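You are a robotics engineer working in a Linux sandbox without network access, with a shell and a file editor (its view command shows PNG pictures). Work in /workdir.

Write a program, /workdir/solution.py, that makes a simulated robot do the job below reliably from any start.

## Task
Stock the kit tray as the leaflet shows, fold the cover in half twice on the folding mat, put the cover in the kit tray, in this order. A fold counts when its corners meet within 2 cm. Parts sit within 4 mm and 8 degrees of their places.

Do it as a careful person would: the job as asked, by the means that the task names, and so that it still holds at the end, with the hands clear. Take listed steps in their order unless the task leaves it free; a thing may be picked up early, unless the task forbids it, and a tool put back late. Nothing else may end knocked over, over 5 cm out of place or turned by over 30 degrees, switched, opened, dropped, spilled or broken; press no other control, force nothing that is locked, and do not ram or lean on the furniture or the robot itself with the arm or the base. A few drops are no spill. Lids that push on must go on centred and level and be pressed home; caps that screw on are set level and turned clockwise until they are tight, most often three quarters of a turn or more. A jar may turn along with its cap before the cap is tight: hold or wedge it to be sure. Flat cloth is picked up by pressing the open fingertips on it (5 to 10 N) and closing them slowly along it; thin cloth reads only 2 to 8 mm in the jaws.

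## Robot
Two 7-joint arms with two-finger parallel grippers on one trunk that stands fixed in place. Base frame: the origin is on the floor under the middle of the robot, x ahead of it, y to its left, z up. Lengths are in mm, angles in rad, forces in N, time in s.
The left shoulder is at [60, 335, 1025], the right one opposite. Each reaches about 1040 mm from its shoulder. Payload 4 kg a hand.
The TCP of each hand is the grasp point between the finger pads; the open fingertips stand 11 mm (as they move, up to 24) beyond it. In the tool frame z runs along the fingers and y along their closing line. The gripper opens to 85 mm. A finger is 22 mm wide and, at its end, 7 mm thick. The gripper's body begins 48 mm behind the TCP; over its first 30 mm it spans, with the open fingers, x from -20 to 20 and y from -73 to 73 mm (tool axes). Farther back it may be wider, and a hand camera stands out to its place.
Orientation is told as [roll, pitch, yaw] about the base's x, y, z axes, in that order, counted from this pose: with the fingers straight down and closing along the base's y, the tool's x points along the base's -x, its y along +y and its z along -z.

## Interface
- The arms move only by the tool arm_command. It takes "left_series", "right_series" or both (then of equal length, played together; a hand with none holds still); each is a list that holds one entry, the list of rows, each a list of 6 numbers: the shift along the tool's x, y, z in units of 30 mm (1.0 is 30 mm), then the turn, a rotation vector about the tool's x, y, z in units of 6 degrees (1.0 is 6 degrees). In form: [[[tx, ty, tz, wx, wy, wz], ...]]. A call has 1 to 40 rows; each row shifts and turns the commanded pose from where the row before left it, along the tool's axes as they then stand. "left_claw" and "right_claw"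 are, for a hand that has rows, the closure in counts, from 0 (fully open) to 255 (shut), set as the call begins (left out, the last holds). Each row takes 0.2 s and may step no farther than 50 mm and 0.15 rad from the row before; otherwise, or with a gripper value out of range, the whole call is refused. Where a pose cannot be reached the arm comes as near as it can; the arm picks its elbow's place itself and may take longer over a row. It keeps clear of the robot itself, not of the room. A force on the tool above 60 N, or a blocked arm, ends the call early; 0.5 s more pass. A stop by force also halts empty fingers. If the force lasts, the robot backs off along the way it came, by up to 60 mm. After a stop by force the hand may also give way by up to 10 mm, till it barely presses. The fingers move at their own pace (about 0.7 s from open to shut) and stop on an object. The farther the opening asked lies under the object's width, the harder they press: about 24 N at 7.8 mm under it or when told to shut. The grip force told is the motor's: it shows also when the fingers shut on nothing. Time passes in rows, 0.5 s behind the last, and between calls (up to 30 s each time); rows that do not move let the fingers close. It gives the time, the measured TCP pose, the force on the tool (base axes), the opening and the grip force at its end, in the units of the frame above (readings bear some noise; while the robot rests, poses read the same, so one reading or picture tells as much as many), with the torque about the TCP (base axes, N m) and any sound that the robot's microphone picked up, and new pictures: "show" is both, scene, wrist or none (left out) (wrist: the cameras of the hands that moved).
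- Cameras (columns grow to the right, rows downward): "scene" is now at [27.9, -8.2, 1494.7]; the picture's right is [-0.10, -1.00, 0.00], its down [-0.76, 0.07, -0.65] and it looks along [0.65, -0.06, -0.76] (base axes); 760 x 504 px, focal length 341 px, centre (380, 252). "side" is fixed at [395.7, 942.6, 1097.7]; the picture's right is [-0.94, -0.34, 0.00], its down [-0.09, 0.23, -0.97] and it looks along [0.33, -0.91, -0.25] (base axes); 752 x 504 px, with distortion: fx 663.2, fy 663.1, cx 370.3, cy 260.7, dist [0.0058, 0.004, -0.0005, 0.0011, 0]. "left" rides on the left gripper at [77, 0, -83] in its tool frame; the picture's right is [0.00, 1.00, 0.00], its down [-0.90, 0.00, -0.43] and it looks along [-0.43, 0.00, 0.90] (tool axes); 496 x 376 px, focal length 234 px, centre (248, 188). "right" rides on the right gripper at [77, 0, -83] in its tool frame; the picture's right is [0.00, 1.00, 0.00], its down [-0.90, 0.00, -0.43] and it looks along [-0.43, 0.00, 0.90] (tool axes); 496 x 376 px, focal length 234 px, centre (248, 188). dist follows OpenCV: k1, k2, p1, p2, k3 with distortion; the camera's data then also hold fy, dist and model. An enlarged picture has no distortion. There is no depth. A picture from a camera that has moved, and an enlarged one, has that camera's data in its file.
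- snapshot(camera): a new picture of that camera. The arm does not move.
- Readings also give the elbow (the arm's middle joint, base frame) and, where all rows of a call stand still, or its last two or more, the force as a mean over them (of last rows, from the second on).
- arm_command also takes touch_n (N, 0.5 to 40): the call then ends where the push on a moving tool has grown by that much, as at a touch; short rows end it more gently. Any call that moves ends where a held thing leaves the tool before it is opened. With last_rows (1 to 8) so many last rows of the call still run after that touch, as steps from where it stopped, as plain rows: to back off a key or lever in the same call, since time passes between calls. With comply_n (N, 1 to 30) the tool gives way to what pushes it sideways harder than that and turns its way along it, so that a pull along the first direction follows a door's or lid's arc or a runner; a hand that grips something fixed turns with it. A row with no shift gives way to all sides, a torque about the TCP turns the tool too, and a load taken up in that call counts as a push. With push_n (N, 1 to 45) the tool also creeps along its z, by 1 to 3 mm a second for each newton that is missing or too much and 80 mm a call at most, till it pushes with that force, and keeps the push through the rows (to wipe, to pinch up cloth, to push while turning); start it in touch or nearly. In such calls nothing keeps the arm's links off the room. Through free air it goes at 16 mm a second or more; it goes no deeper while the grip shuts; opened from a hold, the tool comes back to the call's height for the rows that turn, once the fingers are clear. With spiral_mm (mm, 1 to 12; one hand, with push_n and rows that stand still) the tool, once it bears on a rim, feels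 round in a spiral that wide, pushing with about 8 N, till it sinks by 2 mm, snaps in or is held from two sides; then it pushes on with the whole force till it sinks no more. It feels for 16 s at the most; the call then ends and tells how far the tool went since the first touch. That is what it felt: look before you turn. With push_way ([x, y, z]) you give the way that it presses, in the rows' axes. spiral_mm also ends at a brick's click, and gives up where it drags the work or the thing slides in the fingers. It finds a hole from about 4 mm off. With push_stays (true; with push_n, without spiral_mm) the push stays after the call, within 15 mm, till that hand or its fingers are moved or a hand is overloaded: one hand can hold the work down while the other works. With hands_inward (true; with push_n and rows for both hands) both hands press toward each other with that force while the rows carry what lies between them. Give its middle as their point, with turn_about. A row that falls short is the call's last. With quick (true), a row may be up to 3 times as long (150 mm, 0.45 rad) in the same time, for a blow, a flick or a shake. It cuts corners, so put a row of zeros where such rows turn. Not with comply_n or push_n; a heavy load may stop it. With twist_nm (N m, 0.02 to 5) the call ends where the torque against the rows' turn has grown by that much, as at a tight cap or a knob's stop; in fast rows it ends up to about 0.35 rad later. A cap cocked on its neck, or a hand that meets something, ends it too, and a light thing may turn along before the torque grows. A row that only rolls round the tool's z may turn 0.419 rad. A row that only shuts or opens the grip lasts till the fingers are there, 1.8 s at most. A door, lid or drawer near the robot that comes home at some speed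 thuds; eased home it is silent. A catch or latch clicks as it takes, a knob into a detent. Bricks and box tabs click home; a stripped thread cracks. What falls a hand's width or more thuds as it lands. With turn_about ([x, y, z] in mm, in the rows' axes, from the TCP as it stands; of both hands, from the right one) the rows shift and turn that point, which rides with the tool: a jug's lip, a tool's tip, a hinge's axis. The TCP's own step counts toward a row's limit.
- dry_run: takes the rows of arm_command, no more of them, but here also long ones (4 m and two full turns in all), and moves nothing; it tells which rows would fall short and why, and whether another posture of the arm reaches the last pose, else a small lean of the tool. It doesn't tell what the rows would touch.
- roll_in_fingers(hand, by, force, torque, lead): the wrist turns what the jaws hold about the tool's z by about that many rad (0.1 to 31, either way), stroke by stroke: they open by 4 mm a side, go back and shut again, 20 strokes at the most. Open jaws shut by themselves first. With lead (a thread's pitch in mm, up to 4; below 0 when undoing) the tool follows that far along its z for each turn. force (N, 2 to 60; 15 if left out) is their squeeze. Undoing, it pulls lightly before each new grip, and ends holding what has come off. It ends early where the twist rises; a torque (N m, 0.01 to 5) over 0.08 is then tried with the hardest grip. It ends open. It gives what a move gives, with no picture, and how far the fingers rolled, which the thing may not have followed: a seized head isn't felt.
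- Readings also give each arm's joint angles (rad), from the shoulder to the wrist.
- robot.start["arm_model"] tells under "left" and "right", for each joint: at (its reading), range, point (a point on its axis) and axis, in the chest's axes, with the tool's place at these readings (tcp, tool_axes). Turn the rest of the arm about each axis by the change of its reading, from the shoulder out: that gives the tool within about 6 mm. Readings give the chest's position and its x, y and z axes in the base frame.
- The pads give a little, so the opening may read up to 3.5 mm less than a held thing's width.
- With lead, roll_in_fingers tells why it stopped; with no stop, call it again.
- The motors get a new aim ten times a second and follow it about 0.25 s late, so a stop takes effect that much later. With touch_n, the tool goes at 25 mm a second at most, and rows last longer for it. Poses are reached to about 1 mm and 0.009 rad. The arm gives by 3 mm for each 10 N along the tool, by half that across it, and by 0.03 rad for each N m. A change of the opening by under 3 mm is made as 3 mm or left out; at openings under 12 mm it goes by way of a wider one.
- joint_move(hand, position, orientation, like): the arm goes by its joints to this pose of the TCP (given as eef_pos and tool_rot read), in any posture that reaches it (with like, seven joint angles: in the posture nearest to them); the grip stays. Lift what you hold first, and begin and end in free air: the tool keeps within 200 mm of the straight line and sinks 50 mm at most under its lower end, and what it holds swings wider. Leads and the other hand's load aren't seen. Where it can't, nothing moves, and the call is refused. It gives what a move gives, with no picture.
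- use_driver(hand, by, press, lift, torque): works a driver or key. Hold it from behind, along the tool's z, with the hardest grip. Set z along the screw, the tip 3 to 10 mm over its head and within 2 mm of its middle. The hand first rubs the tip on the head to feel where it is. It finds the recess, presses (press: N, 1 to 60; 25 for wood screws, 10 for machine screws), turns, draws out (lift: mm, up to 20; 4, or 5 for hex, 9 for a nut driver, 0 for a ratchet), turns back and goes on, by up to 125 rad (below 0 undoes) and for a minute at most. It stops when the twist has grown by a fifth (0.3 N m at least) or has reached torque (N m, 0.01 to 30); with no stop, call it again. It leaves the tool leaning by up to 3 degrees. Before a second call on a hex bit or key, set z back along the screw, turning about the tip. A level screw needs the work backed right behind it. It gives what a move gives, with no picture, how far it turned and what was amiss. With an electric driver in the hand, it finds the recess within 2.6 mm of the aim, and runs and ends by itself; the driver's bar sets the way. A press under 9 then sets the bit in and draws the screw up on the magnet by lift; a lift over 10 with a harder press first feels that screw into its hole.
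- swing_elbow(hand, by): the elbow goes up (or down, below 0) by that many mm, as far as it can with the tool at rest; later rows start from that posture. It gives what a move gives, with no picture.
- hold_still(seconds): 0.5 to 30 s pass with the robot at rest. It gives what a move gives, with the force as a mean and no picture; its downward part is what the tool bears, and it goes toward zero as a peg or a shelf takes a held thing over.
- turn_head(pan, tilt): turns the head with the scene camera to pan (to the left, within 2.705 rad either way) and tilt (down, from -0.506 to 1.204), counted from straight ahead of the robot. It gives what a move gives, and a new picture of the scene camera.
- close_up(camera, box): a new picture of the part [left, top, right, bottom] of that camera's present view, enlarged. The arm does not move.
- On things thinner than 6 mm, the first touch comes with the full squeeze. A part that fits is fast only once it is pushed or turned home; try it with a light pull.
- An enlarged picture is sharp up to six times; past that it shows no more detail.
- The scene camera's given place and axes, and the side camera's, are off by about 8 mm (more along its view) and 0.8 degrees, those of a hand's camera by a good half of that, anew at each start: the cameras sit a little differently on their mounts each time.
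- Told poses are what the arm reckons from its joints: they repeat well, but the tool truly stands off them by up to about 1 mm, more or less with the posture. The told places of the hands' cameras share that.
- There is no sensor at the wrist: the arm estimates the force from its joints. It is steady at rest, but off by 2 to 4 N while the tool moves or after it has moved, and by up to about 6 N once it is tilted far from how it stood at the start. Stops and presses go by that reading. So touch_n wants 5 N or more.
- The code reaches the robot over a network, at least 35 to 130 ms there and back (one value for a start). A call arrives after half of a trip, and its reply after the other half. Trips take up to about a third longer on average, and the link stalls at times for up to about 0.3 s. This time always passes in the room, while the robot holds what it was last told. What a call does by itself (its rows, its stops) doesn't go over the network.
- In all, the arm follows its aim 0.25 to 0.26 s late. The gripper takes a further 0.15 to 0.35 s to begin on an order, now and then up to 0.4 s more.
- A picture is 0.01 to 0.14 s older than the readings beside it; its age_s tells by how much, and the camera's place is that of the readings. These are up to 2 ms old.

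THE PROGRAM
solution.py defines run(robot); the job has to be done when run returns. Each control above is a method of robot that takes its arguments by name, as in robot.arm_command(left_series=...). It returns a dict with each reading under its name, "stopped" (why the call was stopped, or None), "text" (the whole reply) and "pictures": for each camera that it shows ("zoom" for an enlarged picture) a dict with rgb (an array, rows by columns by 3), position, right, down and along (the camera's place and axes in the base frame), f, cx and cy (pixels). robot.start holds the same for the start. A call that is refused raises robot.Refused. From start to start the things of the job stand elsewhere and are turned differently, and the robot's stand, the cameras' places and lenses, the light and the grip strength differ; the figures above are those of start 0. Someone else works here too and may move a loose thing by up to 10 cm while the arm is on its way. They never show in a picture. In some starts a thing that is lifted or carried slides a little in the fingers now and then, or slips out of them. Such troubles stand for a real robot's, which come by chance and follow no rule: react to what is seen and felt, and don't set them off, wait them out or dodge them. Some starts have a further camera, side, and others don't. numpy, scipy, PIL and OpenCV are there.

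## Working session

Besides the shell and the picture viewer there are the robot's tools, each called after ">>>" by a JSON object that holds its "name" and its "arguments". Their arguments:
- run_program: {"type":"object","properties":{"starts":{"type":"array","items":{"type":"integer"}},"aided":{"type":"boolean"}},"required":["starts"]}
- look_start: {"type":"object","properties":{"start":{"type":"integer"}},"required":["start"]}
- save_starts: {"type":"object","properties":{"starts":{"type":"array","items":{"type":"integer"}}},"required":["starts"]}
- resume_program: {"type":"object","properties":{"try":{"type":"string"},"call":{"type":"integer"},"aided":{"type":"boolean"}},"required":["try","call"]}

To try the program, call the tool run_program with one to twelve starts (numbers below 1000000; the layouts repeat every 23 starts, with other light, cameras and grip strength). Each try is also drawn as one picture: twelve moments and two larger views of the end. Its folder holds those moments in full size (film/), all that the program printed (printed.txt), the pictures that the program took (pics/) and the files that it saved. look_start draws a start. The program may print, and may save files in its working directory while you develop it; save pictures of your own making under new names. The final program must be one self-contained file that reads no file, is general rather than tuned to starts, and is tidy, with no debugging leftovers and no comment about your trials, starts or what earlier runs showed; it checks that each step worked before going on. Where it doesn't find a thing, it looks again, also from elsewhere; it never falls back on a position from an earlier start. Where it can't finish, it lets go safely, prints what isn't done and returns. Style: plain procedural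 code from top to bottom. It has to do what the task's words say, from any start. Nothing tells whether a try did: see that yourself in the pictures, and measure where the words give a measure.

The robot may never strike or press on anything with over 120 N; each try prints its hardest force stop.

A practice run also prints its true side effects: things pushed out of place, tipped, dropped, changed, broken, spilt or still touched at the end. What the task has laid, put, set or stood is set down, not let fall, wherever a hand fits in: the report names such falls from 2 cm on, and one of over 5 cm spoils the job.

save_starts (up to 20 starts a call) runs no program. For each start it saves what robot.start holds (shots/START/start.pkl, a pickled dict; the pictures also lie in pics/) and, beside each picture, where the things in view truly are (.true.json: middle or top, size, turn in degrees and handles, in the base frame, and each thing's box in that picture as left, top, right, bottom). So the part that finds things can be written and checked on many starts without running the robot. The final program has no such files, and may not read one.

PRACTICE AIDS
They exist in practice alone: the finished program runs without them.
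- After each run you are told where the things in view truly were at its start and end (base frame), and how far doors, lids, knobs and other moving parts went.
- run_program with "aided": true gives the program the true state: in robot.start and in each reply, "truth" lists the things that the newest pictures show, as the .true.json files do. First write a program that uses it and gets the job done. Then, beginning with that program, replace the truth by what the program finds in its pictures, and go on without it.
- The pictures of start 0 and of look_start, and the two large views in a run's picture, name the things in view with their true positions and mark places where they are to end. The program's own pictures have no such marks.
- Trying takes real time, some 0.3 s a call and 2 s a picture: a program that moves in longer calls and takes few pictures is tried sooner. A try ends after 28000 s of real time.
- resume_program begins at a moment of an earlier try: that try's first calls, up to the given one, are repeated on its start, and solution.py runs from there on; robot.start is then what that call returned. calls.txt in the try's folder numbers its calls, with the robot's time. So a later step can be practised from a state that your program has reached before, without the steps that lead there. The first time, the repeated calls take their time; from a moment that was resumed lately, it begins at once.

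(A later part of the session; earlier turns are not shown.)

```bash
cd /workdir/dev; cat vision.py survey.py
```

```text
def camera_axes(picture):
    return np.column_stack([picture["right"], picture["down"], picture["along"]])


def corrected(picture, error):
    frame = camera_axes(picture)
    right, down, along = (frame @ turn(error[3:] / 1000)).T
    return dict(picture, position=picture["position"] + frame @ error[:3], right=right, down=down, along=along)


def developed(camera, picture):
    """The picture with its camera's mounting error and colour cast taken out."""
    rgb = np.asarray(picture["rgb"], np.float32) * np.float32(room["gain"][camera])
    return dict(corrected(picture, room["error"][camera]), rgb=rgb)


def snap(robot, camera):
    return developed(camera, robot.snapshot(camera=camera)["pictures"][camera])


def zoom_on(robot, camera, picture, points):
    pixels = project(picture, points).reshape(-1, 2)
    size = np.array(picture["rgb"].shape[1::-1])
    low, high = np.clip(pixels.min(0), 0, size - 40), np.clip(pixels.max(0), 40, size)
    box = [int(value) for value in (*low, *np.maximum(high, low + 40))]
    return developed(camera, robot.close_up(camera=camera, box=box)["pictures"]["zoom"])


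def project(picture, points):
    local = (np.asarray(points, float) - picture["position"]) @ camera_axes(picture)
    return local[..., :2] / np.maximum(local[..., 2:], 1.0) * picture["f"] + [picture["cx"], picture["cy"]]


def sight_line(picture, pixels):
    local = (np.asarray(pixels, float) - [picture["cx"], picture["cy"]]) / picture["f"]
    return local @ camera_axes(picture)[:, :2].T + picture["along"]


def on_level(picture, pixels, z):
    line = sight_line(picture, pixels)
    return picture["position"] + line * (z - picture["position"][2]) / line[..., 2:]


def at_level(points, z):
    points = np.asarray(points, float)[..., :2]
    return np.concatenate([points, np.full(points.shape[:-1] + (1,), float(z))], -1)


def colours_at(picture, points):
    pixels = (project(picture, points) - 0.5).astype(np.float32)
    return cv2.remap(picture["rgb"], pixels[..., 0], pixels[..., 1], cv2.INTER_LINEAR)


def lattice(low, high, cell):
    return np.stack(np.meshgrid(*[np.arange(a, b, cell) for a, b in zip(low, high)], indexing="ij"), -1)


def plan_view(picture, grid, z):
    return colours_at(picture, at_level(grid, z))


def peak(scores):
    return np.unravel_index(np.argmax(scores), scores.shape)


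def tint(rgb, first, second):
    return (rgb[..., first] - rgb[..., second]) / (rgb[..., first] + rgb[..., second] + 10)


def is_table(rgb):
    return (tint(rgb, 1, 0) > 0.1) & (tint(rgb, 2, 0) > 0.04) & (rgb[..., 1] > 25)


def is_pale(rgb):
    return (tint(rgb, 1, 0) < 0.08) & (tint(rgb, 0, 2) < 0.2) & (rgb[..., 1] > 55)


def is_webbing(rgb):
    return (tint(rgb, 1, 0) > 0.08) & (tint(rgb, 1, 2) > 0.035)


def is_red(rgb):
    return (tint(rgb, 0, 1) > 0.25) & (tint(rgb, 1, 2) < 0.17)


def local_to_base(frame, points):
    points = np.asarray(points, float)
    return frame[:2] + points[..., :1] * heading(frame[2]) + points[..., 1:2] * heading(frame[2] + np.pi / 2)


def base_to_local(frame, points):
    return (np.asarray(points, float)[..., :2] - frame[:2]) @ np.column_stack(
        [heading(frame[2]), heading(frame[2] + np.pi / 2)])


def outside(frame, size, points):
    return (np.abs(base_to_local(frame, points)) - size / 2).max(-1)


def table_level(pictures):
    """Roughly the table's height: just under the level at which the pictures agree best on what stands on it."""
    def agreement(z):
        views = np.array([plan_view(picture, lattice(*WORKSPACE, 8.0), z) for picture in pictures])
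        table, other = is_table(views).sum(0), (is_pale(views) | (tint(views, 0, 2) > 0.3)).sum(0)
        return (table * (table - 1)).sum() / ((table * (table - 1 + other)).sum() + 1)

    return max(np.arange(600.0, 900.0, 8.0), key=agreement) - 8


def find_rectangle(pictures, size, z, beside=None):
    """Frame of the pale rectangle of this size that stands out from the table, or None."""
    grid, offsets = lattice(*WORKSPACE, 6.0), lattice((-360, -360), (361, 361), 6.0)
    views = np.array([plan_view(picture, grid, z) for picture in pictures])
    pale, table = is_pale(views).sum(0), is_table(views).sum(0)
    bare = cv2.findNonZero(cv2.erode(np.uint8(table > pale), np.ones((3, 3))))
    if bare is None:
        return None
    top = cv2.dilate(cv2.fillConvexPoly(np.zeros(table.shape, np.uint8), cv2.convexHull(bare), 1), np.ones((7, 7)))
    evidence = np.float32(top * (pale - table) / np.maximum(pale + table, 1))
    if beside is not None:
        evidence[outside(beside, MAT_SIZE, grid) < 10] = 0
    best = 0.3, None
    for yaw in np.arange(-0.36, 0.37, 0.06):
        beyond = outside(vec(0, 0, yaw), size, offsets)
        inner, outer = (cv2.filter2D(evidence, -1, np.float32(band / band.sum()), borderType=cv2.BORDER_CONSTANT)
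                        for band in (abs(beyond + 24) < 20, abs(beyond - 13) < 11))
        score = np.maximum(inner, 0) * (0.5 - outer / 2)
        if score.max() > best[0]:
            best = score.max(), np.r_[grid[peak(score)], yaw]
    return best[1]


def rim_points(picture, frame, size, z, span, raised):
    """Rows of [column, row, axis, side] where a pale rectangle's edge shows against the table."""
    found = []
    for axis, side in ((0, 1), (0, -1), (1, 1), (1, -1)):
        if raised and side * base_to_local(frame, picture["position"])[axis] > size[axis] / 2:
            continue
        along, across = np.arange(22 - size[1 - axis] / 2, size[1 - axis] / 2 - 21, 6.0), np.arange(-span, span, 0.25)
        local = np.zeros((len(along), len(across), 2))
        local[..., axis], local[..., 1 - axis] = side * (size[axis] / 2 + across), along[:, None]
        points = at_level(local_to_base(frame, local), z)
        for line, row in zip(points, cv2.blur(colours_at(picture, points), (5, 1))):
            table = is_table(row)
            change = np.flatnonzero(~table[:-1] & table[1:])
            if len(change) != 1 or not 14 <= change[0] < len(row) - 16:
                continue
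            line, row = line[change[0] - 14:change[0] + 16], row[change[0] - 14:change[0] + 16]
            top = np.argmax(row[:15, 0]) if raised else 0
            bright, dark = row[top, 0] if raised else row[:5, 0].mean(), row[-5:, 0].mean()
            if is_pale(row[top]) and is_table(row[-1]) and bright > 1.4 * dark:
                index = top + np.clip((row[top:, 0] - dark) / (bright - dark) * 2 - 0.5, 0, 1).sum() - 0.5
                found.append(np.r_[project(picture, line[0] + index * (line[1] - line[0])), axis, side])
    return np.reshape(found, (-1, 4))


def rim_misses(picture, marks, frame, size, z):
    local = base_to_local(frame, on_level(picture, marks[:, :2], z))
    axis = marks[:, 2].astype(int)
    return marks[:, 3] * local[np.arange(len(marks)), axis] - size[axis] / 2


def fit_rim(pictures, frame, size, z, raised):
    """The rectangle's frame refined from its edges, or None if they do not show where they should."""
    for span in (20, 9):
        marks = [rim_points(picture, frame, size, z, span, raised) for picture in pictures]
        if min(sum((found[:, 2] == axis).sum() for found in marks) for axis in (0, 1)) < 6:
            return None
        fit = least_squares(lambda state: np.concatenate([rim_misses(picture, found, state, size, z)
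                                                          for picture, found in zip(pictures, marks)]),
                            frame, loss="soft_l1", f_scale=0.5, x_scale=[1, 1, 0.005])
        frame = fit.x
    return frame if np.median(np.abs(fit.fun)) < 1 else None


def ring_mean(image, cell, inner, outer):
    reach = int(outer / cell) * cell
    radius = np.linalg.norm(lattice((-reach, -reach), (reach + 0.1, reach + 0.1), cell), axis=-1)
    ring = np.float32((radius >= inner) & (radius <= outer))
    return cv2.filter2D(np.float32(image), -1, ring / ring.sum())


def round_scores(picture, kind, grid, z):
    """How well the top of a spool, coil or reel fits at each point of a grid with 2 mm cells."""
    view, radius = plan_view(picture, grid, z), PARTS[kind][0] / 2
    face = is_webbing(view) if kind == "coil" else is_pale(view)
    dark = 1 - ring_mean(view[..., 1], 2, 0, 4) / (ring_mean(view[..., 1], 2, 9, 14) + 1)
    alone = 1 - 0.7 * ring_mean(face, 2, radius + 2, radius + 6)
    return np.clip(dark / 0.6, 0, 1) * ring_mean(face, 2, 9, radius - 2) ** 2 * alone


def hole_in(picture, guess, span=4.0, plane=np.eye(3)):
    """Centre and half axes of the hole near the guess, as they appear in the plane's x and y, or None."""
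    def light(points):
        return colours_at(picture, guess + points @ plane[:, :2].T)[..., 1]

    grid = lattice((-span - 9, -span - 9), (span + 9.1, span + 9.1), 0.5)
    shade = np.log(light(grid) + 8)
    step = (ring_mean(shade, 0.5, 6.5, 8.5) - ring_mean(shade, 0.5, 3.5, 5.5)) * (np.abs(grid).max(-1) <= span)
    centre, ways, radii = grid[peak(step)], heading(np.arange(48) * np.pi / 24).T, np.arange(3.0, 9.0, 0.04)
    terms = np.column_stack([np.ones(48), ways, ways[:, 0] ** 2 - ways[:, 1] ** 2])
    for _ in range(2):
        slope = np.diff(cv2.GaussianBlur(light(centre + ways[:, None] * radii[:, None]), (41, 1), 7), axis=1)
        edge = radii[np.argmax(slope, axis=1)]
        fit = least_squares(lambda shape: terms @ shape - edge, vec(HOLE, 0, 0, 0), loss="soft_l1", f_scale=0.08)
        centre = centre + fit.x[1:3]
    if step.max() < 0.15 or np.percentile(np.abs(fit.fun), 60) > 0.6:
        return None
    return guess + plane[:, :2] @ centre, fit.x[0] + fit.x[3], fit.x[0] - fit.x[3]


def red_outline(picture):
    red = cv2.morphologyEx(np.uint8(is_red(cv2.blur(picture["rgb"], (2, 2)))), cv2.MORPH_OPEN, np.ones((3, 3), np.uint8))
    count, labels, stats, _ = cv2.connectedComponentsWithStats(cv2.dilate(red, np.ones((5, 5), np.uint8)))
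    if count < 2 or stats[1:, 4].max() < 200:
        return None
    rows, columns = np.nonzero((labels == 1 + np.argmax(stats[1:, 4])) & (red > 0))
    return cv2.convexHull(np.int32(np.column_stack([columns, rows])))[:, 0] * 1.0


def box_misses(picture, outline, top, frame):
    """How far, in mm, a box with this top centre and these axes overlaps the outline in 24 directions."""
    width, height, _ = PARTS["box"]
    corners = top + (lattice((0, 0, 0), (2, 2, 2), 1).reshape(-1, 3) - [0.5, 0.5, 1]) * [width, BOX_LENGTH, height] @ frame.T
    ways = heading(np.arange(24) * np.pi / 12)
    depth = (top - picture["position"]) @ picture["along"]
    return ((project(picture, corners) @ ways).max(0) - (outline @ ways).max(0) - 1.3) * depth / picture["f"] - 0.4


def find_box(pictures, z):
    """Frame of the standing tack box (yaw across its width) whose top is on this level, or None."""
    fits = []
    for picture in pictures:
        outline = red_outline(picture)
        for yaw in np.arange(0 if outline is None else 3) * np.pi / 3:
            fits.append(least_squares(lambda state: box_misses(picture, outline, at_level(state, z), turn(UP * state[2])),
                                      np.r_[on_level(picture, outline.mean(0), z - 20)[:2], yaw],
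                                      loss="soft_l1", x_scale=[1, 1, 0.03], max_nfev=25))
    best = min(fits, key=lambda fit: fit.cost, default=None)
    return best.x if best is not None and np.percentile(np.abs(best.fun), 80) < 2.5 else None


def find_parts(pictures):
    """The parts that stand outside the tray, each as (kind, frame)."""
    grid, parts = lattice((380, -950), (1050, 500), 2.0), []
    loose = (outside(room["tray"], TRAY_SIZE, grid) > 8) & (grid[..., 0] < room["tray"][0] + 130)
    scores = {kind: loose * sum(cv2.dilate(round_scores(picture, kind, grid, room["table"] + PARTS[kind][1]), np.ones((3, 3)))
                                for picture in pictures) for kind in ("spool", "coil", "reel")}
    while len(parts) < 5:
        wanted = [kind for kind in scores if sum(k == kind for k, _ in parts) < sum(step[0] == kind for step in KIT)]
        kind = max(wanted, key=lambda name: scores[name].max())
        if scores[kind].max() < 1.25:
            break
        place = grid[peak(cv2.GaussianBlur(scores[kind], (0, 0), 1))]
        parts.append((kind, np.r_[place, 0]))
        for score in scores.values():
            score[np.linalg.norm(grid - place, axis=-1) < 36] = 0
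    box = find_box(pictures, room["table"] + PARTS["box"][1])
    return parts + [("box", box)] * int(box is not None and outside(room["tray"], TRAY_SIZE, box) > 8)


def calibrate(shots, spans, parts=()):
    """Fit the cameras' mounting errors, the mat, the tray and the table's height to edges and holes."""
    holes = [(PARTS[kind][1], frame[:2]) for kind, frame in parts if kind != "box"]
    state = np.concatenate([room["error"][camera] for camera in CAMERAS]
                           + [room["mat"], room["tray"], [room["table"]]] + [place for _, place in holes])
    spread = np.r_[[3] * 3, [5] * 3, [3] * 3, [5] * 3, [5, 5, 10], [9] * 3]

    def view(state, camera, picture):
        return corrected(picture, state[6 * CAMERAS.index(camera):][:6] - room["error"][camera])

    def rims(state):
        return (state[18:21], MAT_SIZE, state[24] + MAT_TOP), (state[21:24], TRAY_SIZE, state[24] + TRAY_RIM)

    def hole_top(state, index):
        return np.r_[state[25 + 2 * index:27 + 2 * index], state[24] + holes[index][0]]

    def misses(state):
        found = [0.3 * state[:18] / spread, 0.003 * (state - first)[18:]]
        for (camera, picture), edges, spots in zip(shots, marks, sightings):
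            picture = view(state, camera, picture)
            found += [0.3 * rim_misses(picture, edge, *rim) for edge, rim in zip(edges, rims(state))]
            found += [project(picture, hole_top(state, index)) - pixel for index, pixel in spots]
        return np.concatenate(found)

    first, shots = state, [(camera, developed(camera, picture)) for camera, picture in shots]
    for span in spans:
        marks, sightings = [], []
        for camera, picture in shots:
            picture = view(state, camera, picture)
            marks.append([rim_points(picture, *rim, span, raised) for raised, rim in enumerate(rims(state))])
            spots = [(index, hole_in(picture, hole_top(state, index))) for index in range(len(holes))]
            sightings.append([(index, project(picture, hole[0])) for index, hole in spots
                              if hole is not None and abs(hole[1] - HOLE) + abs(hole[2] - HOLE) < 1.5])
        scale = np.r_[spread, [3, 3, 0.01] * 2, [3] * (len(state) - 24)]
        state = least_squares(misses, state, loss="soft_l1", f_scale=span / 30, x_scale=scale, max_nfev=15).x
    room.update(error=dict(zip(CAMERAS, state[:18].reshape(3, 6))), mat=state[18:21], tray=state[21:24], table=state[24])
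    return np.median(np.abs(misses(state)))


def balance_colours(shots):
    grid = lattice(*WORKSPACE, 6.0)
    grey = (outside(room["mat"], MAT_SIZE, grid) < -15) | (outside(room["tray"], TRAY_SIZE, grid) < -30)
    for camera in CAMERAS:
        rgb = np.concatenate([plan_view(developed(camera, picture), grid, room["table"])[grey]
                              for name, picture in shots if name == camera])
        rgb = rgb[is_pale(rgb) & (rgb.max(1) < 245)]
        if len(rgb) > 200:
            room["gain"][camera] = room["gain"][camera] * np.median(rgb[:, 1:2] / rgb, axis=0)


def right_edge(pictures):
    """The y at which the table ends on the right; a wall may stand anywhere beyond it."""
    grid = lattice((room["tray"][0] - 260, -1100), (room["tray"][0] + 40, room["tray"][1]), 3.0)
    table = is_table(np.array([plan_view(picture, grid, room["table"]) for picture in pictures])).any(0)
    ends = [grid[0, np.argmax(np.convolve(row, np.ones(4), "same") > 3), 1] for row in table if row.sum() > 8]
    return float(np.median(ends)) if ends else room["wall"]


def over_tray(x, y, z, yaw, lean=0.0):
    """A pose of the right hand given in the tray's frame, leaning towards its camera's side."""
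    yaw += room["tray"][2]
    return np.r_[local_to_base(room["tray"], (x, y)), room["table"] + z, yaw, -lean * heading(yaw)]


def parked(hand):
    return vec(430, 600 if hand == "left" else -300, room["table"] + 260, home_yaw(hand), 0, 0)


def face_head(robot, place):
    pan = bearing(place[:2] - vec(30, 0))
    return note(robot.turn_head(pan=pan, tilt=0.83))["pictures"]["scene"]


def find_mat_and_tray(shots):
    pictures = [developed(camera, picture) for camera, picture in shots]
    table = table_level(pictures)
    mat = find_rectangle(pictures, MAT_SIZE, table)
    tray = None if mat is None else find_rectangle(pictures, TRAY_SIZE, table + 15, mat)
    if tray is not None:
        room.update(mat=mat, tray=tray, table=table)
    return tray is not None


def survey(robot):
    """Look at the table from several sides, calibrate the cameras on it and list the loose parts."""
    shots = [(camera, robot.start["pictures"][camera]) for camera in CAMERAS]
    sides = [0, 500, -500]
    while not find_mat_and_tray(shots):
        if not sides:
            raise RuntimeError("the folding mat and the kit tray were not found")
        shots.append(("scene", face_head(robot, vec(720, sides.pop(0)))))
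    room["wall"] = room["tray"][1] - 300
    room["scene"] = face_head(robot, room["mat"][:2] - vec(0, 120))
    mat, table, shots = room["mat"], room["table"], []
    lefts = [reaching("left", vec(mat[0] + x, mat[1] + y, table + z), yaw, least=lean) for x, y, z, yaw, lean in
             ((-70, 150, 280, 1.6, 0), (-130, 120, 290, 3.1, 0.35), (-150, 200, 170, 3.1, 0.2), (-70, 0, 280, 4.6, 0))]
    rights = [over_tray(*pose) for pose in ((-200, 110, 300, -1.57), (-265, -150, 300, -3.14, 0.3), (-200, 0, 170, -3.14, 0.25),
                                            (-200, -50, 290, -4.6), (-265, 150, 300, -3.14, 0.3))]
    for left, right in zip(lefts + [None], rights):
        move(robot, {"left": parked("left") if left is None else left, "right": right}, rest=2, grip={"left": 85, "right": 85})
        shots += [(hand, robot.snapshot(camera=hand)["pictures"][hand]) for hand in ("right", "left")[:1 + (left is not None)]]
    shots.append(("scene", robot.snapshot(camera="scene")["pictures"]["scene"]))
    find_mat_and_tray(shots)
    balance_colours(shots)
    calibrate(shots, (36, 24, 14))
    views = [developed(camera, picture) for camera, picture in shots if camera == "right"]
    if calibrate(shots, (9, 9), find_parts(views)) > 0.6:
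        raise RuntimeError("the cameras could not be calibrated on the mat and the tray")
    views = [developed(camera, picture) for camera, picture in shots if camera == "right"]
    room.update(wall=right_edge(views), parts=find_parts(views))


def look_again(robot, height=300):
    """Find the tray and the loose parts anew, from four places above them."""
    views = []
    for x, y in ((-275, -150), (-275, 0), (-275, 170), (-130, 0)):
        pose = over_tray(x, y, height, -np.pi, 0.3)
        pose[1] = max(pose[1], room["wall"] + 150)
        move(robot, {"right": pose}, rest=2, grip={"right": 85})
        views.append(snap(robot, "right"))
    level = room["table"] + TRAY_RIM
    for tray in (room["tray"], find_rectangle(views, TRAY_SIZE, level, room["mat"])):
        tray = None if tray is None else fit_rim(views, tray, TRAY_SIZE, level, True)
        if tray is not None:
            room["tray"] = tray
            break
    room["parts"] = find_parts(views)
    return views
```

```bash
cd /workdir/dev; cat cloth.py
```

```text
def mat_top():
    return room["table"] + MAT_TOP


def is_cover(rgb):
    return (tint(rgb, 0, 2) > 0.2) & (tint(rgb, 1, 2) > 0.14) & (abs(tint(rgb, 0, 1) - 0.13) < 0.15)


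def cover_outline(picture, low, high):
    """The cover's outline on the mat's level, anticlockwise with a point every 2 mm, or None."""
    grid = lattice(low, high, 1.0)
    yellow = np.uint8(is_cover(cv2.blur(plan_view(picture, grid, mat_top() + 1.5), (3, 3))))
    contours = cv2.findContours(cv2.morphologyEx(yellow, cv2.MORPH_OPEN, np.ones((3, 3))), cv2.RETR_EXTERNAL, cv2.CHAIN_APPROX_NONE)[0]
    contour = max(contours, key=cv2.contourArea, default=None)
    if contour is None or cv2.contourArea(contour) < 1500:
        return None
    points = grid[contour[:, 0, 1], contour[:, 0, 0]]
    points = sum(np.roll(points, shift, axis=0) for shift in range(-2, 3)) / 5
    points = points[::1 if cv2.contourArea(np.float32(points), oriented=True) > 0 else -1]
    run = np.r_[0, np.cumsum(np.linalg.norm(np.diff(points, axis=0), axis=1))]
    return np.column_stack([np.interp(np.arange(0, run[-1], 2.0), run, values) for values in points.T])


def area(outline):
    return cv2.contourArea(np.float32(outline))


def cross(a, b):
    return a[..., 0] * b[..., 1] - a[..., 1] * b[..., 0]


def tips_of(outline):
    """The outline's pointed places: where they are, their two legs, and how far they are from a crisp right angle."""
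    angles, tips = 0, []
    for span in (20, 10):
        back, ahead = np.roll(outline, span, axis=0) - outline, np.roll(outline, -span, axis=0) - outline
        angles = angles + np.arctan2(cross(ahead, back), (ahead * back).sum(1)) % (2 * np.pi) / 2
    for index in np.flatnonzero((angles < 2.45) & (angles == minimum_filter1d(angles, 25, mode="wrap"))):
        legs, middles, bend = [], [], 0.0
        for side in (-1, 1):
            points = outline[(index + side * np.arange(4, 26)) % len(outline)]
            way, across = np.linalg.svd(points - points.mean(0))[2]
            legs.append(way * np.sign(way @ (points[-1] - points[0])))
            middles.append(points.mean(0))
            bend += np.std(points @ across)
        apex = middles[0] + legs[0] * cross(middles[1] - middles[0], legs[1]) / (cross(legs[0], legs[1]) + 1e-9)
        blunt = norm(apex - outline[index])
        flaw = bend / 3 + max(blunt - 2, 0) / 8 + abs(np.arccos(legs[0] @ legs[1]) - np.pi / 2) / 0.5
        tips.append(dict(place=apex if blunt < 5 else outline[index], legs=legs, flaw=min(flaw, 3),
                         outward=-unit(unit(back[index]) + unit(ahead[index]))))
    return tips


def view_cover(robot):
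    """The cover's outline as the scene camera shows it, looking wider if it is not wholly on the mat."""
    for spare in (40, 250):
        low, high = room["mat"][:2] - MAT_SIZE / 2 - spare, room["mat"][:2] + MAT_SIZE / 2 + spare + 30
        picture = zoom_on(robot, "scene", room["scene"], at_level([low, high, (low[0], high[1]), (high[0], low[1])], mat_top()))
        outline = cover_outline(picture, low, high)
        if outline is not None and (spare > 40 or (outline.min(0) > low + 3).all() and (outline.max(0) < high - 4).all()):
            return outline
    raise RuntimeError("the cover was not found")


def see_cover(robot):
    move(robot, {hand: parked(hand) for hand in HANDS}, grip={hand: EDGE_PINCH[0] for hand in HANDS})
    return view_cover(robot)


def corners_of(outline):
    """Near right, far right, far left and near left corner of the four straight sides that fit the outline best."""
    centre, _, degrees = cv2.minAreaRect(np.float32(outline))
    local = base_to_local(np.r_[centre, wrap(np.radians(degrees), np.pi / 2)], outline)
    ends, lines = [np.argmax(local @ way) for way in ((-1, -1), (1, -1), (1, 1), (-1, 1))], []
    for first, last in zip(ends, np.roll(ends, -1)):
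        points = outline[(first + np.int32(np.linspace(0.12, 0.88, 40) * ((last - first) % len(outline)))) % len(outline)]
        lines.append(cv2.fitLine(np.float32(points), cv2.DIST_L1, 0, 0.01, 0.01).reshape(2, 2))
    return np.array([point + way * cross(other - point, along) / (cross(way, along) + 1e-9)
                     for (way, point), (along, other) in zip(lines, np.roll(lines, 1, axis=0))], float)


def sides_of(corners):
    """Lengths of the right, far, left and near side."""
    return np.linalg.norm(np.roll(corners, -1, axis=0) - corners, axis=1)


def raggedness(outline, corners):
    """How far the outline strays from the four-sided figure at most."""
    strays = [abs(cv2.pointPolygonTest(np.float32(corners), point.tolist(), True)) for point in outline[::2]]
    return max(max(strays), np.linalg.norm(corners[:, None] - outline, axis=-1).min(1).max() * 0.7)


def plan_pinch(hand, place, outward, closing=None, kind=EDGE_PINCH):
    """The best way to pinch a tip or an edge, with the jaws closing as nearly as may be along the given bearing."""
    jaws, inset = kind
    plan = dict(place=place, outward=outward, jaws=jaws, cost=np.inf, pose=None)
    closing = bearing(outward) if closing is None else closing
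    for change in sorted(0.2 * np.arange(-8, 9), key=abs):
        way, off = closing + change, wrap(closing + change - bearing(outward))
        if abs(off) > 1.25 or abs(change) > plan["cost"]:
            continue
        across = heading(way + np.pi / 2)
        spot = place - inset * heading(way) + 14 * np.clip(off / 0.7, -1, 1) * across
        pose = reaching(hand, at_level(spot, mat_top() + 80), yaw_for(hand, way), across, most=0.8, tip=tip_length(jaws))
        if pose is not None and abs(change) + 1.5 * norm(pose[4:]) < plan["cost"]:
            lean = norm(pose[4:])
            plan.update(cost=abs(change) + 1.5 * lean, pose=shifted(pose, *unit(pose[4:]) * min(30 * lean, 6), 11 * np.sin(lean) - 80))
    if outside(room["mat"], MAT_SIZE, place) > 0 and place[0] < room["mat"][0] - MAT_SIZE[0] / 2:
        plan["cost"] += 3
    return plan


def arms_gap(plans):
    """The least distance between the two hands and forearms, with the elbows up."""
    lines = []
    for hand, plan in plans.items():
        wrist = plan["pose"][:3] - WRIST_TO_TCP * axes(plan["pose"])[:, 2]
        lines.append(np.linspace([plan["pose"][:3], wrist - FOREARM * forearm_way(hand, wrist)], wrist, 8).reshape(-1, 3))
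    return np.linalg.norm(lines[0][:, None] - lines[1], axis=-1).min()


def edge_near(picture, place, outward):
    """The cover's outermost point near the place, or None if the cover does not end there."""
    grid = lattice(place - 42, place + 42.5, 1.0)
    yellow = cv2.morphologyEx(np.uint8(is_cover(plan_view(picture, grid, mat_top() + 2))), cv2.MORPH_OPEN, np.ones((3, 3)))
    points = grid[(yellow > 0) & (np.linalg.norm(grid - place, axis=-1) < 42)] - place
    if len(points) < 50:
        return None
    best = points[np.argmax(points @ outward - 0.3 * abs(cross(points, outward)))]
    return place + best if norm(best) < 36 else None


def grips_cloth(hand):
    return 0.7 < opening(hand) < 20


def pinch_once(robot, hand, plan, attempt):
    found = edge_near(snap(robot, hand), plan["place"], plan["outward"])
    LOG('edge', hand, plan["place"], found)
    if found is None:
        return None
    pose = shifted(plan["pose"], *(found - plan["place"] - 7 * attempt * plan["outward"]))
    if not move(robot, {hand: [shifted(pose, z=30), shifted(pose, z=4 + plan["jaws"] / 20)]}):
        return None
    press = dict(push_n=float(8 + attempt + np.clip(now[hand + "_force"][2], -2, 4)), push_way=(axes(pose).T @ -UP).tolist())
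    stay(robot, [hand], 7, **press)
    stay(robot, [hand], 4, grip={hand: 0}, **press)
    SHOW(robot, hand)
    return opening(hand) > 1.2


def pinch(robot, plans):
    """Look at each spot from close by, press the open fingertips on it and close them. True if each hand holds."""
    if any(plan["pose"] is None for plan in plans.values()):
        return False
    if not move(robot, {hand: shifted(plan["pose"], z=90) for hand, plan in plans.items()}, rest=2,
                grip={hand: plan["jaws"] for hand, plan in plans.items()}):
        return False
    for hand, plan in plans.items():
        for attempt in range(3):
            holds = pinch_once(robot, hand, plan, attempt)
            if holds:
                break
            if holds is None or attempt == 2:
                return False
            move(robot, {hand: shifted(here(hand), z=6)}, rest=2, grip={hand: plan["jaws"]})
            move(robot, {hand: shifted(plan["pose"], z=90)}, rest=2)
    return True


def held_at(hand, place, height, yaw):
    """The pose that holds the pinched cloth this high over the mat."""
    return reaching(hand, at_level(place, mat_top() + height), yaw, tip=tip_length(0))


def pinch_point(hand):
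    place, tool = measured(hand)
    return place + tip_length(0) * tool[:, 2]


def carry_cloth(robot, routes, **options):
    """Move the pinches along (x, y, height, yaw) routes; True if that worked and the cloth is still held."""
    goals = {hand: [held_at(hand, point[:2], *point[2:]) for point in route] for hand, route in routes.items()}
    if any(pose is None for poses in goals.values() for pose in poses):
        LOG('no reach', routes)
        return False
    return move(robot, goals, **options) and all(grips_cloth(hand) for hand in routes)


def lay_down(robot, places, stroke, height):
    """Lower the pinches to their places, let go, and stroke the ends that were held flat."""
    def skimming(hand, place):
        pose = held_at(hand, place, 15, here(hand)[3])
        return shifted(pose, z=mat_top() + height - hand_points(pose, 24)[:, 2].min())

    if not (move(robot, {hand: skimming(hand, place) for hand, place in places.items()}, step=10) and all(map(grips_cloth, places))):
        return False
    LOG('laid', [pinch_point(hand) for hand in places])
    stay(robot, places, 3, grip={hand: 24 for hand in places})
    SHOW(robot, *places)
    move(robot, {hand: skimming(hand, place + stroke) for hand, place in places.items()}, step=10)
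    SHOW(robot, *places)
    move(robot, {hand: held_at(hand, place + stroke, 90, here(hand)[3]) for hand, place in places.items()})
    return True


def give_up_hold(robot):
    """Bring down whatever the hands still hold of the cover, over the mat, and let go."""
    holding = list(filter(grips_cloth, HANDS))
    for hand in sorted(HANDS, key=lambda name: (name in holding, name == "left")):
        point, yaw = pinch_point(hand), here(hand)[3]
        if holding and hand == holding[0] and (point[2] > mat_top() + 80 or outside(room["mat"], MAT_SIZE, point) > 40):
            x, y = room["mat"][:2] - vec(50, 30)
            carry_cloth(robot, {hand: [(*point[:2], 350, yaw), (x, y - 60, 480, yaw), (x, y - 60, 400, yaw), (x, y + 60, 30, yaw)]})
        stay(robot, [hand], 3, grip={hand: EDGE_PINCH[0]})
        carry_cloth(robot, {hand: [(*pinch_point(hand)[:2], max(120, pinch_point(hand)[2] - mat_top()), yaw)]})
        move(robot, {hand: parked(hand)})


def trail_out(robot, outline):
    """Hang the cover from the left hand and trail it over the mat; its last tip is a corner, which the right hand takes."""
    middle = outline.mean(0)
    tips = tips_of(outline) + [dict(place=point, outward=unit(point - middle), flaw=4) for point in outline[::40]]
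    plans = [plan_pinch("left", tip["place"], tip["outward"]) for tip in tips]
    costs = [plan["cost"] + tip["flaw"] + 1.5 * max(tip["outward"] @ unit(middle), 0) * (tip["flaw"] > 1) for plan, tip in zip(plans, tips)]
    if not pinch(robot, {"left": plans[np.argmin(costs + 1.5 * CHANCE.random(len(costs)))]}):
        return False
    x, y = room["mat"][0] - 60, min(room["mat"][1] - 220, 10)
    if not carry_cloth(robot, {"left": [(*pinch_point("left")[:2], 150, here("left")[3]), (x, y + 40, 560, np.pi)]}, rest=4):
        return False
    route = [(x, y + dy, height, np.pi) for dy, height in ((-10, 520), (130, 400), (340, 200), (500, 70))]
    if not carry_cloth(robot, {"left": route}, step=35):
        return False
    outline, held = view_cover(robot), pinch_point("left")[:2]
    end = outline[np.argmax(np.linalg.norm(outline - held, axis=1))]
    tips = [tip for tip in tips_of(outline) if norm(tip["place"] - held) > norm(end - held) - 20]
    tip = min(tips, key=lambda tip: tip["flaw"], default=dict(place=end, outward=unit(end - held)))
    return pinch(robot, {"right": plan_pinch("right", tip["place"], tip["outward"])})


def take_edge(robot, outline, last):
    """Pinch the two tips that look most like the ends of one edge, but not the two that were held last."""
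    tips, options = tips_of(outline), []
    for first in tips:
        for second in tips:
            line = second["place"] - first["place"]
            fit = (abs(norm(line) - COVER_SIZE + 6) / 20 + (1.2, 0)).min()
            known = [any(norm(tip["place"] - point) < 60 for point in last) for tip in (first, second)]
            if fit < 3.5 and line[1] < 100 and not all(known):
                flaws = [tip["flaw"] + min(3 * min(norm(leg - way) for leg in tip["legs"]), 2)
                         for tip, way in ((first, unit(line)), (second, -unit(line)))]
                options.append((fit + sum(min(flaw, 1.5) if was else flaw for flaw, was in zip(flaws, known)), first, second))
    best = 7.5, None
    for cost, first, second in sorted(options, key=lambda option: option[0])[:6]:
        plans, across = {}, bearing(second["place"] - first["place"]) + np.pi / 2
        for hand, tip in zip(HANDS, (first, second)):
            off = np.clip(wrap(across - bearing(tip["outward"]), np.pi), -0.9, 0.9)
            plans[hand] = plan_pinch(hand, tip["place"], tip["outward"], bearing(tip["outward"]) + off)
            cost += plans[hand]["cost"] / 2
        if cost < best[0] and arms_gap(plans) > 150:
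            best = cost, plans
    LOG('tips', [(np.int32(t["place"]).tolist(), round(float(t["flaw"]), 1)) for t in tips], 'best', round(best[0], 1), [p["place"] for p in (best[1] or {}).values()])
    return best[1] is not None and pinch(robot, best[1])


def lay_out(robot, square):
    """Draw the cover taut between the hands and drag it up over the table's near edge onto the mat."""
    points = {hand: pinch_point(hand)[:2] for hand in HANDS}
    line = points["left"] - points["right"]
    yaws = {hand: here(hand)[3] + wrap(np.pi / 2 - bearing(line)) for hand in HANDS}
    yaws = {hand: yaw + square * wrap(np.pi / 2 - yaw, np.pi) for hand, yaw in yaws.items()}
    yaws = {hand: home_yaw(hand) + np.clip(yaw - home_yaw(hand), -2.2, 2.2) for hand, yaw in yaws.items()}
    near, middle = room["mat"][0] - MAT_SIZE[0] / 2, room["mat"][1] - 30

    def abreast(width, *points):
        return {hand: [(near + x, middle + side * width / 2, height, yaws[hand]) for x, height in points]
                for hand, side in zip(HANDS, (1, -1))}

    routes = {hand: [(*points[hand] - side * 10 * unit(line), 110, here(hand)[3])] + route
              for (hand, route), side in zip(abreast(max(norm(line) - 25, 200), (60, 420)).items(), (1, -1))}
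    if not carry_cloth(robot, routes, rest=2):
        return None
    carry_cloth(robot, abreast(535, (60, 420)), step=3, touch_n=5)
    width = norm(pinch_point("left") - pinch_point("right")) - 12
    LOG('width', width)
    if not all(map(grips_cloth, HANDS)):
        return None
    far, middle = (390, middle - 35) if 280 < width < 335 else (338, middle if width < 430 else middle + 25)
    carry_cloth(robot, abreast(width, (60, 420), (-110, 420), (-110, 110), (far - 130, 60), (far - 25, 28)), step=35)
    places = {hand: vec(*route[0][:2]) for hand, route in abreast(width, (far, 0)).items()}
    return list(places.values()) if all(map(grips_cloth, HANDS)) and lay_down(robot, places, vec(STROKE, 0), 5) else None


def lies_flat(outline):
    corners = corners_of(outline)
    sides = sides_of(corners).reshape(2, 2)
    excess = sides - (COVER_SIZE if sides[0, 0] < sides[0, 1] else COVER_SIZE[::-1])
    LOG('quad', corners.astype(int).tolist(), sides.ravel(), 'ragged %.1f' % raggedness(outline, corners))
    return (raggedness(outline, corners) < 16 and -12 < excess.min() and excess.max() < 28
            and outside(room["mat"], MAT_SIZE, corners[[0, 3]]).max() < 6 and abs(bearing(corners[1] - corners[0])) < 0.2)


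def spread_cover(robot):
    """Open the cover until it lies flat on the mat, square to the robot; gives its corners."""
    last, streak = None, 0
    for attempt in range(ROUNDS):
        TAG('spread', attempt)
        outline = see_cover(robot)
        if lies_flat(outline):
            return corners_of(outline)
        if area(outline) > 0.35 * COVER_SIZE.prod() and streak < 5 and take_edge(robot, outline, last or []):
            last, streak = lay_out(robot, True), streak + 1
        elif not any(map(grips_cloth, HANDS)) and trail_out(robot, outline):
            last, streak = lay_out(robot, False), 0
        else:
            last = None
        if last is None:
            give_up_hold(robot)
    raise RuntimeError("the cover could not be spread out")


def fold_over(robot, plans, shifts, stroke, height):
    """Pinch the cover and carry each pinch over in an arc, by its shift."""
    if not pinch(robot, plans):
        return False
    starts = {hand: pinch_point(hand)[:2] for hand in plans}
    arc = [(0.04, 0.1), (0.25, 0.3), (0.5, 0.42), (0.75, 0.3), (0.93, 0.11)]
    routes = {hand: [(*starts[hand] + shift * part, norm(shift) * rise, here(hand)[3]) for part, rise in arc]
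              for hand, shift in shifts.items()}
    if not carry_cloth(robot, routes, step=25):
        return False
    SHOW(robot, *plans)
    return lay_down(robot, {hand: starts[hand] + shifts[hand] for hand in plans}, stroke * unit(sum(shifts.values())), height)


def first_fold(robot, corners):
    """Both hands lay the near corners on the far ones."""
    sides, plans, shifts = sides_of(corners), {}, {}
    depth = COVER_SIZE[int(sides[0] > sides[1])]
    for hand, near, far, other in (("left", *corners[[3, 2, 0]]), ("right", *corners[[0, 1, 3]])):
        plans[hand] = plan_pinch(hand, near, -unit(unit(far - near) + unit(other - near)), bearing(near - far))
        shifts[hand] = unit(far - near) * (min(norm(far - near), depth) - 50)
    return fold_over(robot, plans, shifts, STROKE, 7)


def second_fold(robot, corners):
    """The left hand lays the left end on the right one."""
    right, left = corners[[0, 3]] * (1 - FOLD2[2]) + corners[[1, 2]] * FOLD2[2]
    plan = plan_pinch("left", left, unit(left - right), kind=FOLD2[:2])
    reach = FOLD2[1] + FOLD2[0] / 2 - 4
    return fold_over(robot, {"left": plan}, {"left": unit(right - left) * (norm(right - left) - FOLD2[1] - FOLD2[0] / 2 - reach)}, reach + 13, 10)


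def stow_cover(robot, corners):
    """The right hand takes all layers at the open end and trails the cover into the tray's large bay."""
    right, left = corners[:2].mean(0), corners[2:].mean(0)
    if not pinch(robot, {"right": plan_pinch("right", right, unit(right - left), kind=STOW)}):
        return False
    start, yaw, reach = pinch_point("right")[:2], here("right")[3], STOW[1] + STOW[0] / 2 - 4
    length = norm(right - left) - reach
    if not carry_cloth(robot, {"right": [(*start, 40, yaw), (*start + unit(left - right) * length * 0.6, length, yaw),
                                         (*start + unit(left - right) * length * 0.6, length + 70, yaw)]}, step=25):
        return False
    SHOW(robot, "scene")
    yaw += wrap(room["tray"][2] + np.pi / 2 - bearing(left - right))
    end = reach - norm(right - left) / 2
    route = [(*local_to_base(room["tray"], (40, end + dy)), height, yaw) for dy, height in
             ((length + 10, length + 70), (length + 10, length + 15), (length - 20, length - 12), (25, 45))]
    if not carry_cloth(robot, {"right": route}, step=22):
        return False
    return lay_down(robot, {"right": local_to_base(room["tray"], (40, end))}, -(reach + 5) * heading(room["tray"][2] + np.pi / 2), 13)
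```

```bash
cd /workdir/dev; cat xc.py; echo ------; tail -n +37 x8.py; echo ------; tail -n +37 x10.py; echo -----; cat mkr.py; echo ----; tail -n +37 x7.py
```

```text
STROKE = 36
def C(robot, tag, *cams):
    for c in cams:
        if c == 'z':
            zoom_on(robot, 'scene', room['scene'], at_level([room['mat'][:2] + d for d in ((-220, -260), (-220, 260), (220, 260), (220, -260))], 742))
        else: SHOW(robot, c)
    if not cams: robot.close_up(camera='left', box=[200, 150, 240, 190])
    o = np.array(cover()['own_corners'])
    D = np.linalg.norm(o[:, None] - o, axis=-1)[np.triu_indices(4, 1)]
    LOG('C', tag, round(opening('left'), 1), round(opening('right'), 1), o.astype(int).tolist(), np.sort(D).astype(int).tolist())

def sweep(robot, hand, place, outward, bite, push=9, gap=6, tilt=0.05, steps=4, yaw=None):
    jaws = bite + gap
    pose = plan_pinch(hand, place, outward, kind=(jaws, bite - jaws / 2))['pose'].copy()
    if yaw is not None: pose[3] = yaw + wrap(pose[3] - yaw, np.pi)
    tip = pose[:3] + tip_length(jaws) * axes(pose)[:, 2]
    pose[4:] -= tilt * outward
    pose[:3] = tip - tip_length(jaws) * axes(pose)[:, 2] + UP * tilt * jaws / 2
    move(robot, {hand: [shifted(pose, z=90), shifted(pose, z=30), shifted(pose, z=5 + jaws / 20)]}, grip={hand: jaws})
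    press = dict(push_n=float(push + np.clip(now[hand + "_force"][2], -2, 4)), push_way=(axes(pose).T @ -UP).tolist())
    stay(robot, [hand], 7, **press)
    for k in range(1, steps + 1):
        row = np.r_[axes(pose).T @ np.r_[-outward * jaws / 2 / steps, 0] / 30, 0, 0, 0].tolist()
        note(robot.arm_command(**{hand + '_series': [[row, [0.0] * 6]], hand + '_claw': counts(jaws * (1 - k / steps))}, **press))
    stay(robot, [hand], 2, **press)

def pinch_pose(hand, spot, closing, jaws):
    pose = reaching(hand, at_level(spot, mat_top() + 80), yaw_for(hand, closing), heading(closing + np.pi / 2), most=0.8, tip=tip_length(jaws))
    lean = norm(pose[4:])
    return shifted(pose, *unit(pose[4:]) * min(30 * lean, 6), 11 * np.sin(lean) - 80)

def tip_pose(point, yaw, lean):
    pose = np.r_[point, yaw, lean]
    pose[:3] -= tip_length(0) * axes(pose)[:, 2]
    return pose
------
    poses = {h: pinch_pose(h, spots[h], depth, jaws) for h in HANDS}
    move(robot, {h: shifted(poses[h], z=160) for h in HANDS}, rest=2, grip={h: jaws for h in HANDS})
    for h in HANDS:
        pic = snap(robot, h); side = 1 if h == 'left' else -1
        frame = np.r_[spots[h], depth]
        grid = lattice((-230, -12), (230.1, 12.1), 0.5)
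        yellow = is_cover(plan_view(pic, local_to_base(frame, grid + (0, -side * 14)), mat_top() + 2)).mean(1) > 0.5
        ends = grid[yellow, 0, 0][[0, -1]]
        LOG('C', h, spots[h], ends)
        poses[h][:2] += heading(depth) * ends.mean()
    move(robot, {h: [shifted(poses[h], z=30), shifted(poses[h], z=6)] for h in HANDS})
    for h in HANDS:
        press = dict(push_n=float(8 + np.clip(now[h + "_force"][2], -2, 4)), push_way=(axes(poses[h]).T @ -UP).tolist())
        stay(robot, [h], 7, **press)
        stay(robot, [h], 4, grip={h: 0}, **press); C(robot, 'pinched', h)
    P = {h: pinch_point(h)[:2] for h in HANDS}; Y = {h: here(h)[3] for h in HANDS}
    LOG('C', P)
    near = room['mat'][0] - 210; width = norm(P['left'] - P['right']); middle = room['mat'][1]
    def abreast(*points):
        return {h: [(near + x, middle + side * width / 2, z, Y[h] - depth) for x, z in points] for h, side in zip(HANDS, (1, -1))}
    carry_cloth(robot, {h: [(*P[h], 100, Y[h])] for h in HANDS}, step=20); C(robot, 'half', 'z')
    carry_cloth(robot, {h: [(*P[h], 210, Y[h])] for h in HANDS}, step=20); C(robot, 'up', 'z')
    carry_cloth(robot, abreast((-70, 210), (-70, 110)), step=25); C(robot, 'front', 'z')
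    carry_cloth(robot, abreast((80, 50), (170, 22), (190, 12)), step=20); C(robot, 'laid', 'z')
    stay(robot, HANDS, 3, grip={h: 30 for h in HANDS}); C(robot, 'open', 'left', 'right')
    carry_cloth(robot, abreast((190, 100))); C(robot, 'free', 'left', 'right')
    LOG('C', corners_of(see_cover(robot)).astype(int).tolist())
------

def run(robot):
    robot = resumed(robot); jaws = 36; bite = 34; OFF = 11
    c = corners_of(view_cover(robot)); C(robot, 'strip')
    along = unit(c[2:].mean(0) - c[:2].mean(0)); depth = vec(along[1], -along[0])
    near_mid, far_mid = c[[0, 3]].mean(0) + 4 * depth, c[[1, 2]].mean(0)
    far_mid += along * ((near_mid - far_mid) @ along)
    sweep(robot, 'right', near_mid + OFF * along, -depth, bite, yaw=-4.7); C(robot, 'swept', 'right')
    R = pinch_point('right'); ry = here('right')[3]
    move(robot, {'right': tip_pose(R + 6 * UP, ry, 0.7 * depth)}); C(robot, 'leaned', 'right')
    pose = pinch_pose('left', far_mid - 12 * depth, bearing(along), jaws)
    move(robot, {'left': [shifted(pose, y=100, z=160), shifted(pose, z=40), shifted(pose, z=8)]}, grip={'left': jaws})
    press = dict(push_n=float(8 + np.clip(now["left_force"][2], -2, 4)), push_way=(axes(pose).T @ -UP).tolist())
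    stay(robot, ['left'], 7, **press)
    stay(robot, ['left'], 4, grip={'left': 0}, **press); C(robot, 'pinched', 'left', 'right')
    L = pinch_point('left'); ly = here('left')[3]; centre = (L[:2] + R[:2]) / 2; half = (L - R)[:2] @ depth / 2
    LOG('C', L, R)
    def pair(*points):
        out = {'left': [], 'right': []}
        for x, y, z, a, lean in points:
            d = heading(bearing(depth) + a)
            out['left'].append(tip_pose(at_level(vec(x, y) + half * d, mat_top() + z), ly + a, vec(0, 0)))
            out['right'].append(tip_pose(at_level(vec(x, y) - half * d + OFF * vec(-d[1], d[0]), mat_top() + z + 8), ry + a, lean * d))
        return out
    q = np.pi / 2 - bearing(depth); near = room['mat'][0] - 210; m = room['mat'][1] - 100
    move(robot, pair((*centre, 120, 0, 0.7)), step=20); C(robot, 'half', 'z')
    move(robot, pair((*centre, 245, 0, 0.7)), step=20); C(robot, 'up', 'z')
    move(robot, pair((centre[0], m, 245, q / 3, 0.7), (centre[0] - 50, m, 245, 2 * q / 3, 0.6), (near - 70, m, 245, q, 0.5), (near - 70, m, 120, q, 0.5)), step=25); C(robot, 'front', 'z')
    move(robot, pair((near + 90, m, 50, q, 0.5), (near + 205, m, 22, q, 0.5), (near + 230, m, 12, q, 0.5)), step=20); C(robot, 'laid', 'z', 'right')
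    stay(robot, HANDS, 3, grip={'left': 30, 'right': 30}); C(robot, 'open', 'left', 'right')
    move(robot, pair((near + 230, m, 110, q, 0.5))); C(robot, 'free', 'left', 'right')
    LOG('C', corners_of(see_cover(robot)).astype(int).tolist())
-----
# usage: mkr.py RUN expfile  -> solution.py for resume_program, with the room of that run
import sys,pickle,re,subprocess,numpy as np
run,exp=sys.argv[1:3]
line=[l for l in open('/workdir/runs/%s/log.txt'%run) if l.startswith('ROOM')][0][5:]
am=pickle.load(open('/workdir/shots/0/start.pkl','rb'))['arm_model']
def plain(v):
    if isinstance(v,dict): return {k:plain(x) for k,x in v.items()}
    return np.asarray(v).tolist()
src=''.join(open('/workdir/dev/'+f).read() for f in 'head.py motion.py dbg.py vision.py survey.py stock.py cloth.py'.split())
src+='''

def resumed(robot):
    array = np.array
    robot = Spy(robot); note(robot.start)
    room.update(%s); room['arm_model'] = %r
    LOG('ROOM', {k: v for k, v in room.items() if k not in ('arm_model', 'scene')})
    stay(robot, HANDS, 1)
    room['scene'] = snap(robot, 'scene')
    return robot
'''%(line.strip(),plain(am))
src+=open('/workdir/dev/'+exp).read()
open('/workdir/solution.py','w').write(src); compile(src,'s','exec')
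----
    move(robot, {'left': reaching('left', vec(600, room['tray'][1] + 330, 900), np.pi - 0.9, least=0.7)})
    end = bite - norm(right - left) / 2
    route = [(*local_to_base(room["tray"], (48, end + dy)), height, yaw) for dy, height in
             ((L - 15, L + 70), (L - 15, L + 10), (L - 40, L - 25), (60, 85), (-22, 42), (-18, 32), (0, 14))]
    carry_cloth(robot, {hand: route[:1]}, step=25, rest=2); C(robot, 'over', 'left')
    carry_cloth(robot, {hand: route[1:3]}, step=15); C(robot, 'touch', 'left')
    carry_cloth(robot, {hand: route[3:]}, step=15); C(robot, 'down', 'left')
    stay(robot, [hand], 3, grip={hand: 50}); C(robot, 'open', 'left', 'right')
    carry_cloth(robot, {hand: [(*route[-1][:2], 150, yaw)]}); C(robot, 'free', 'left', 'right')
    move(robot, {hand: over_tray(-120, 0, 300, -np.pi, 0.3)}, rest=2); C(robot, 'end', 'right')
```

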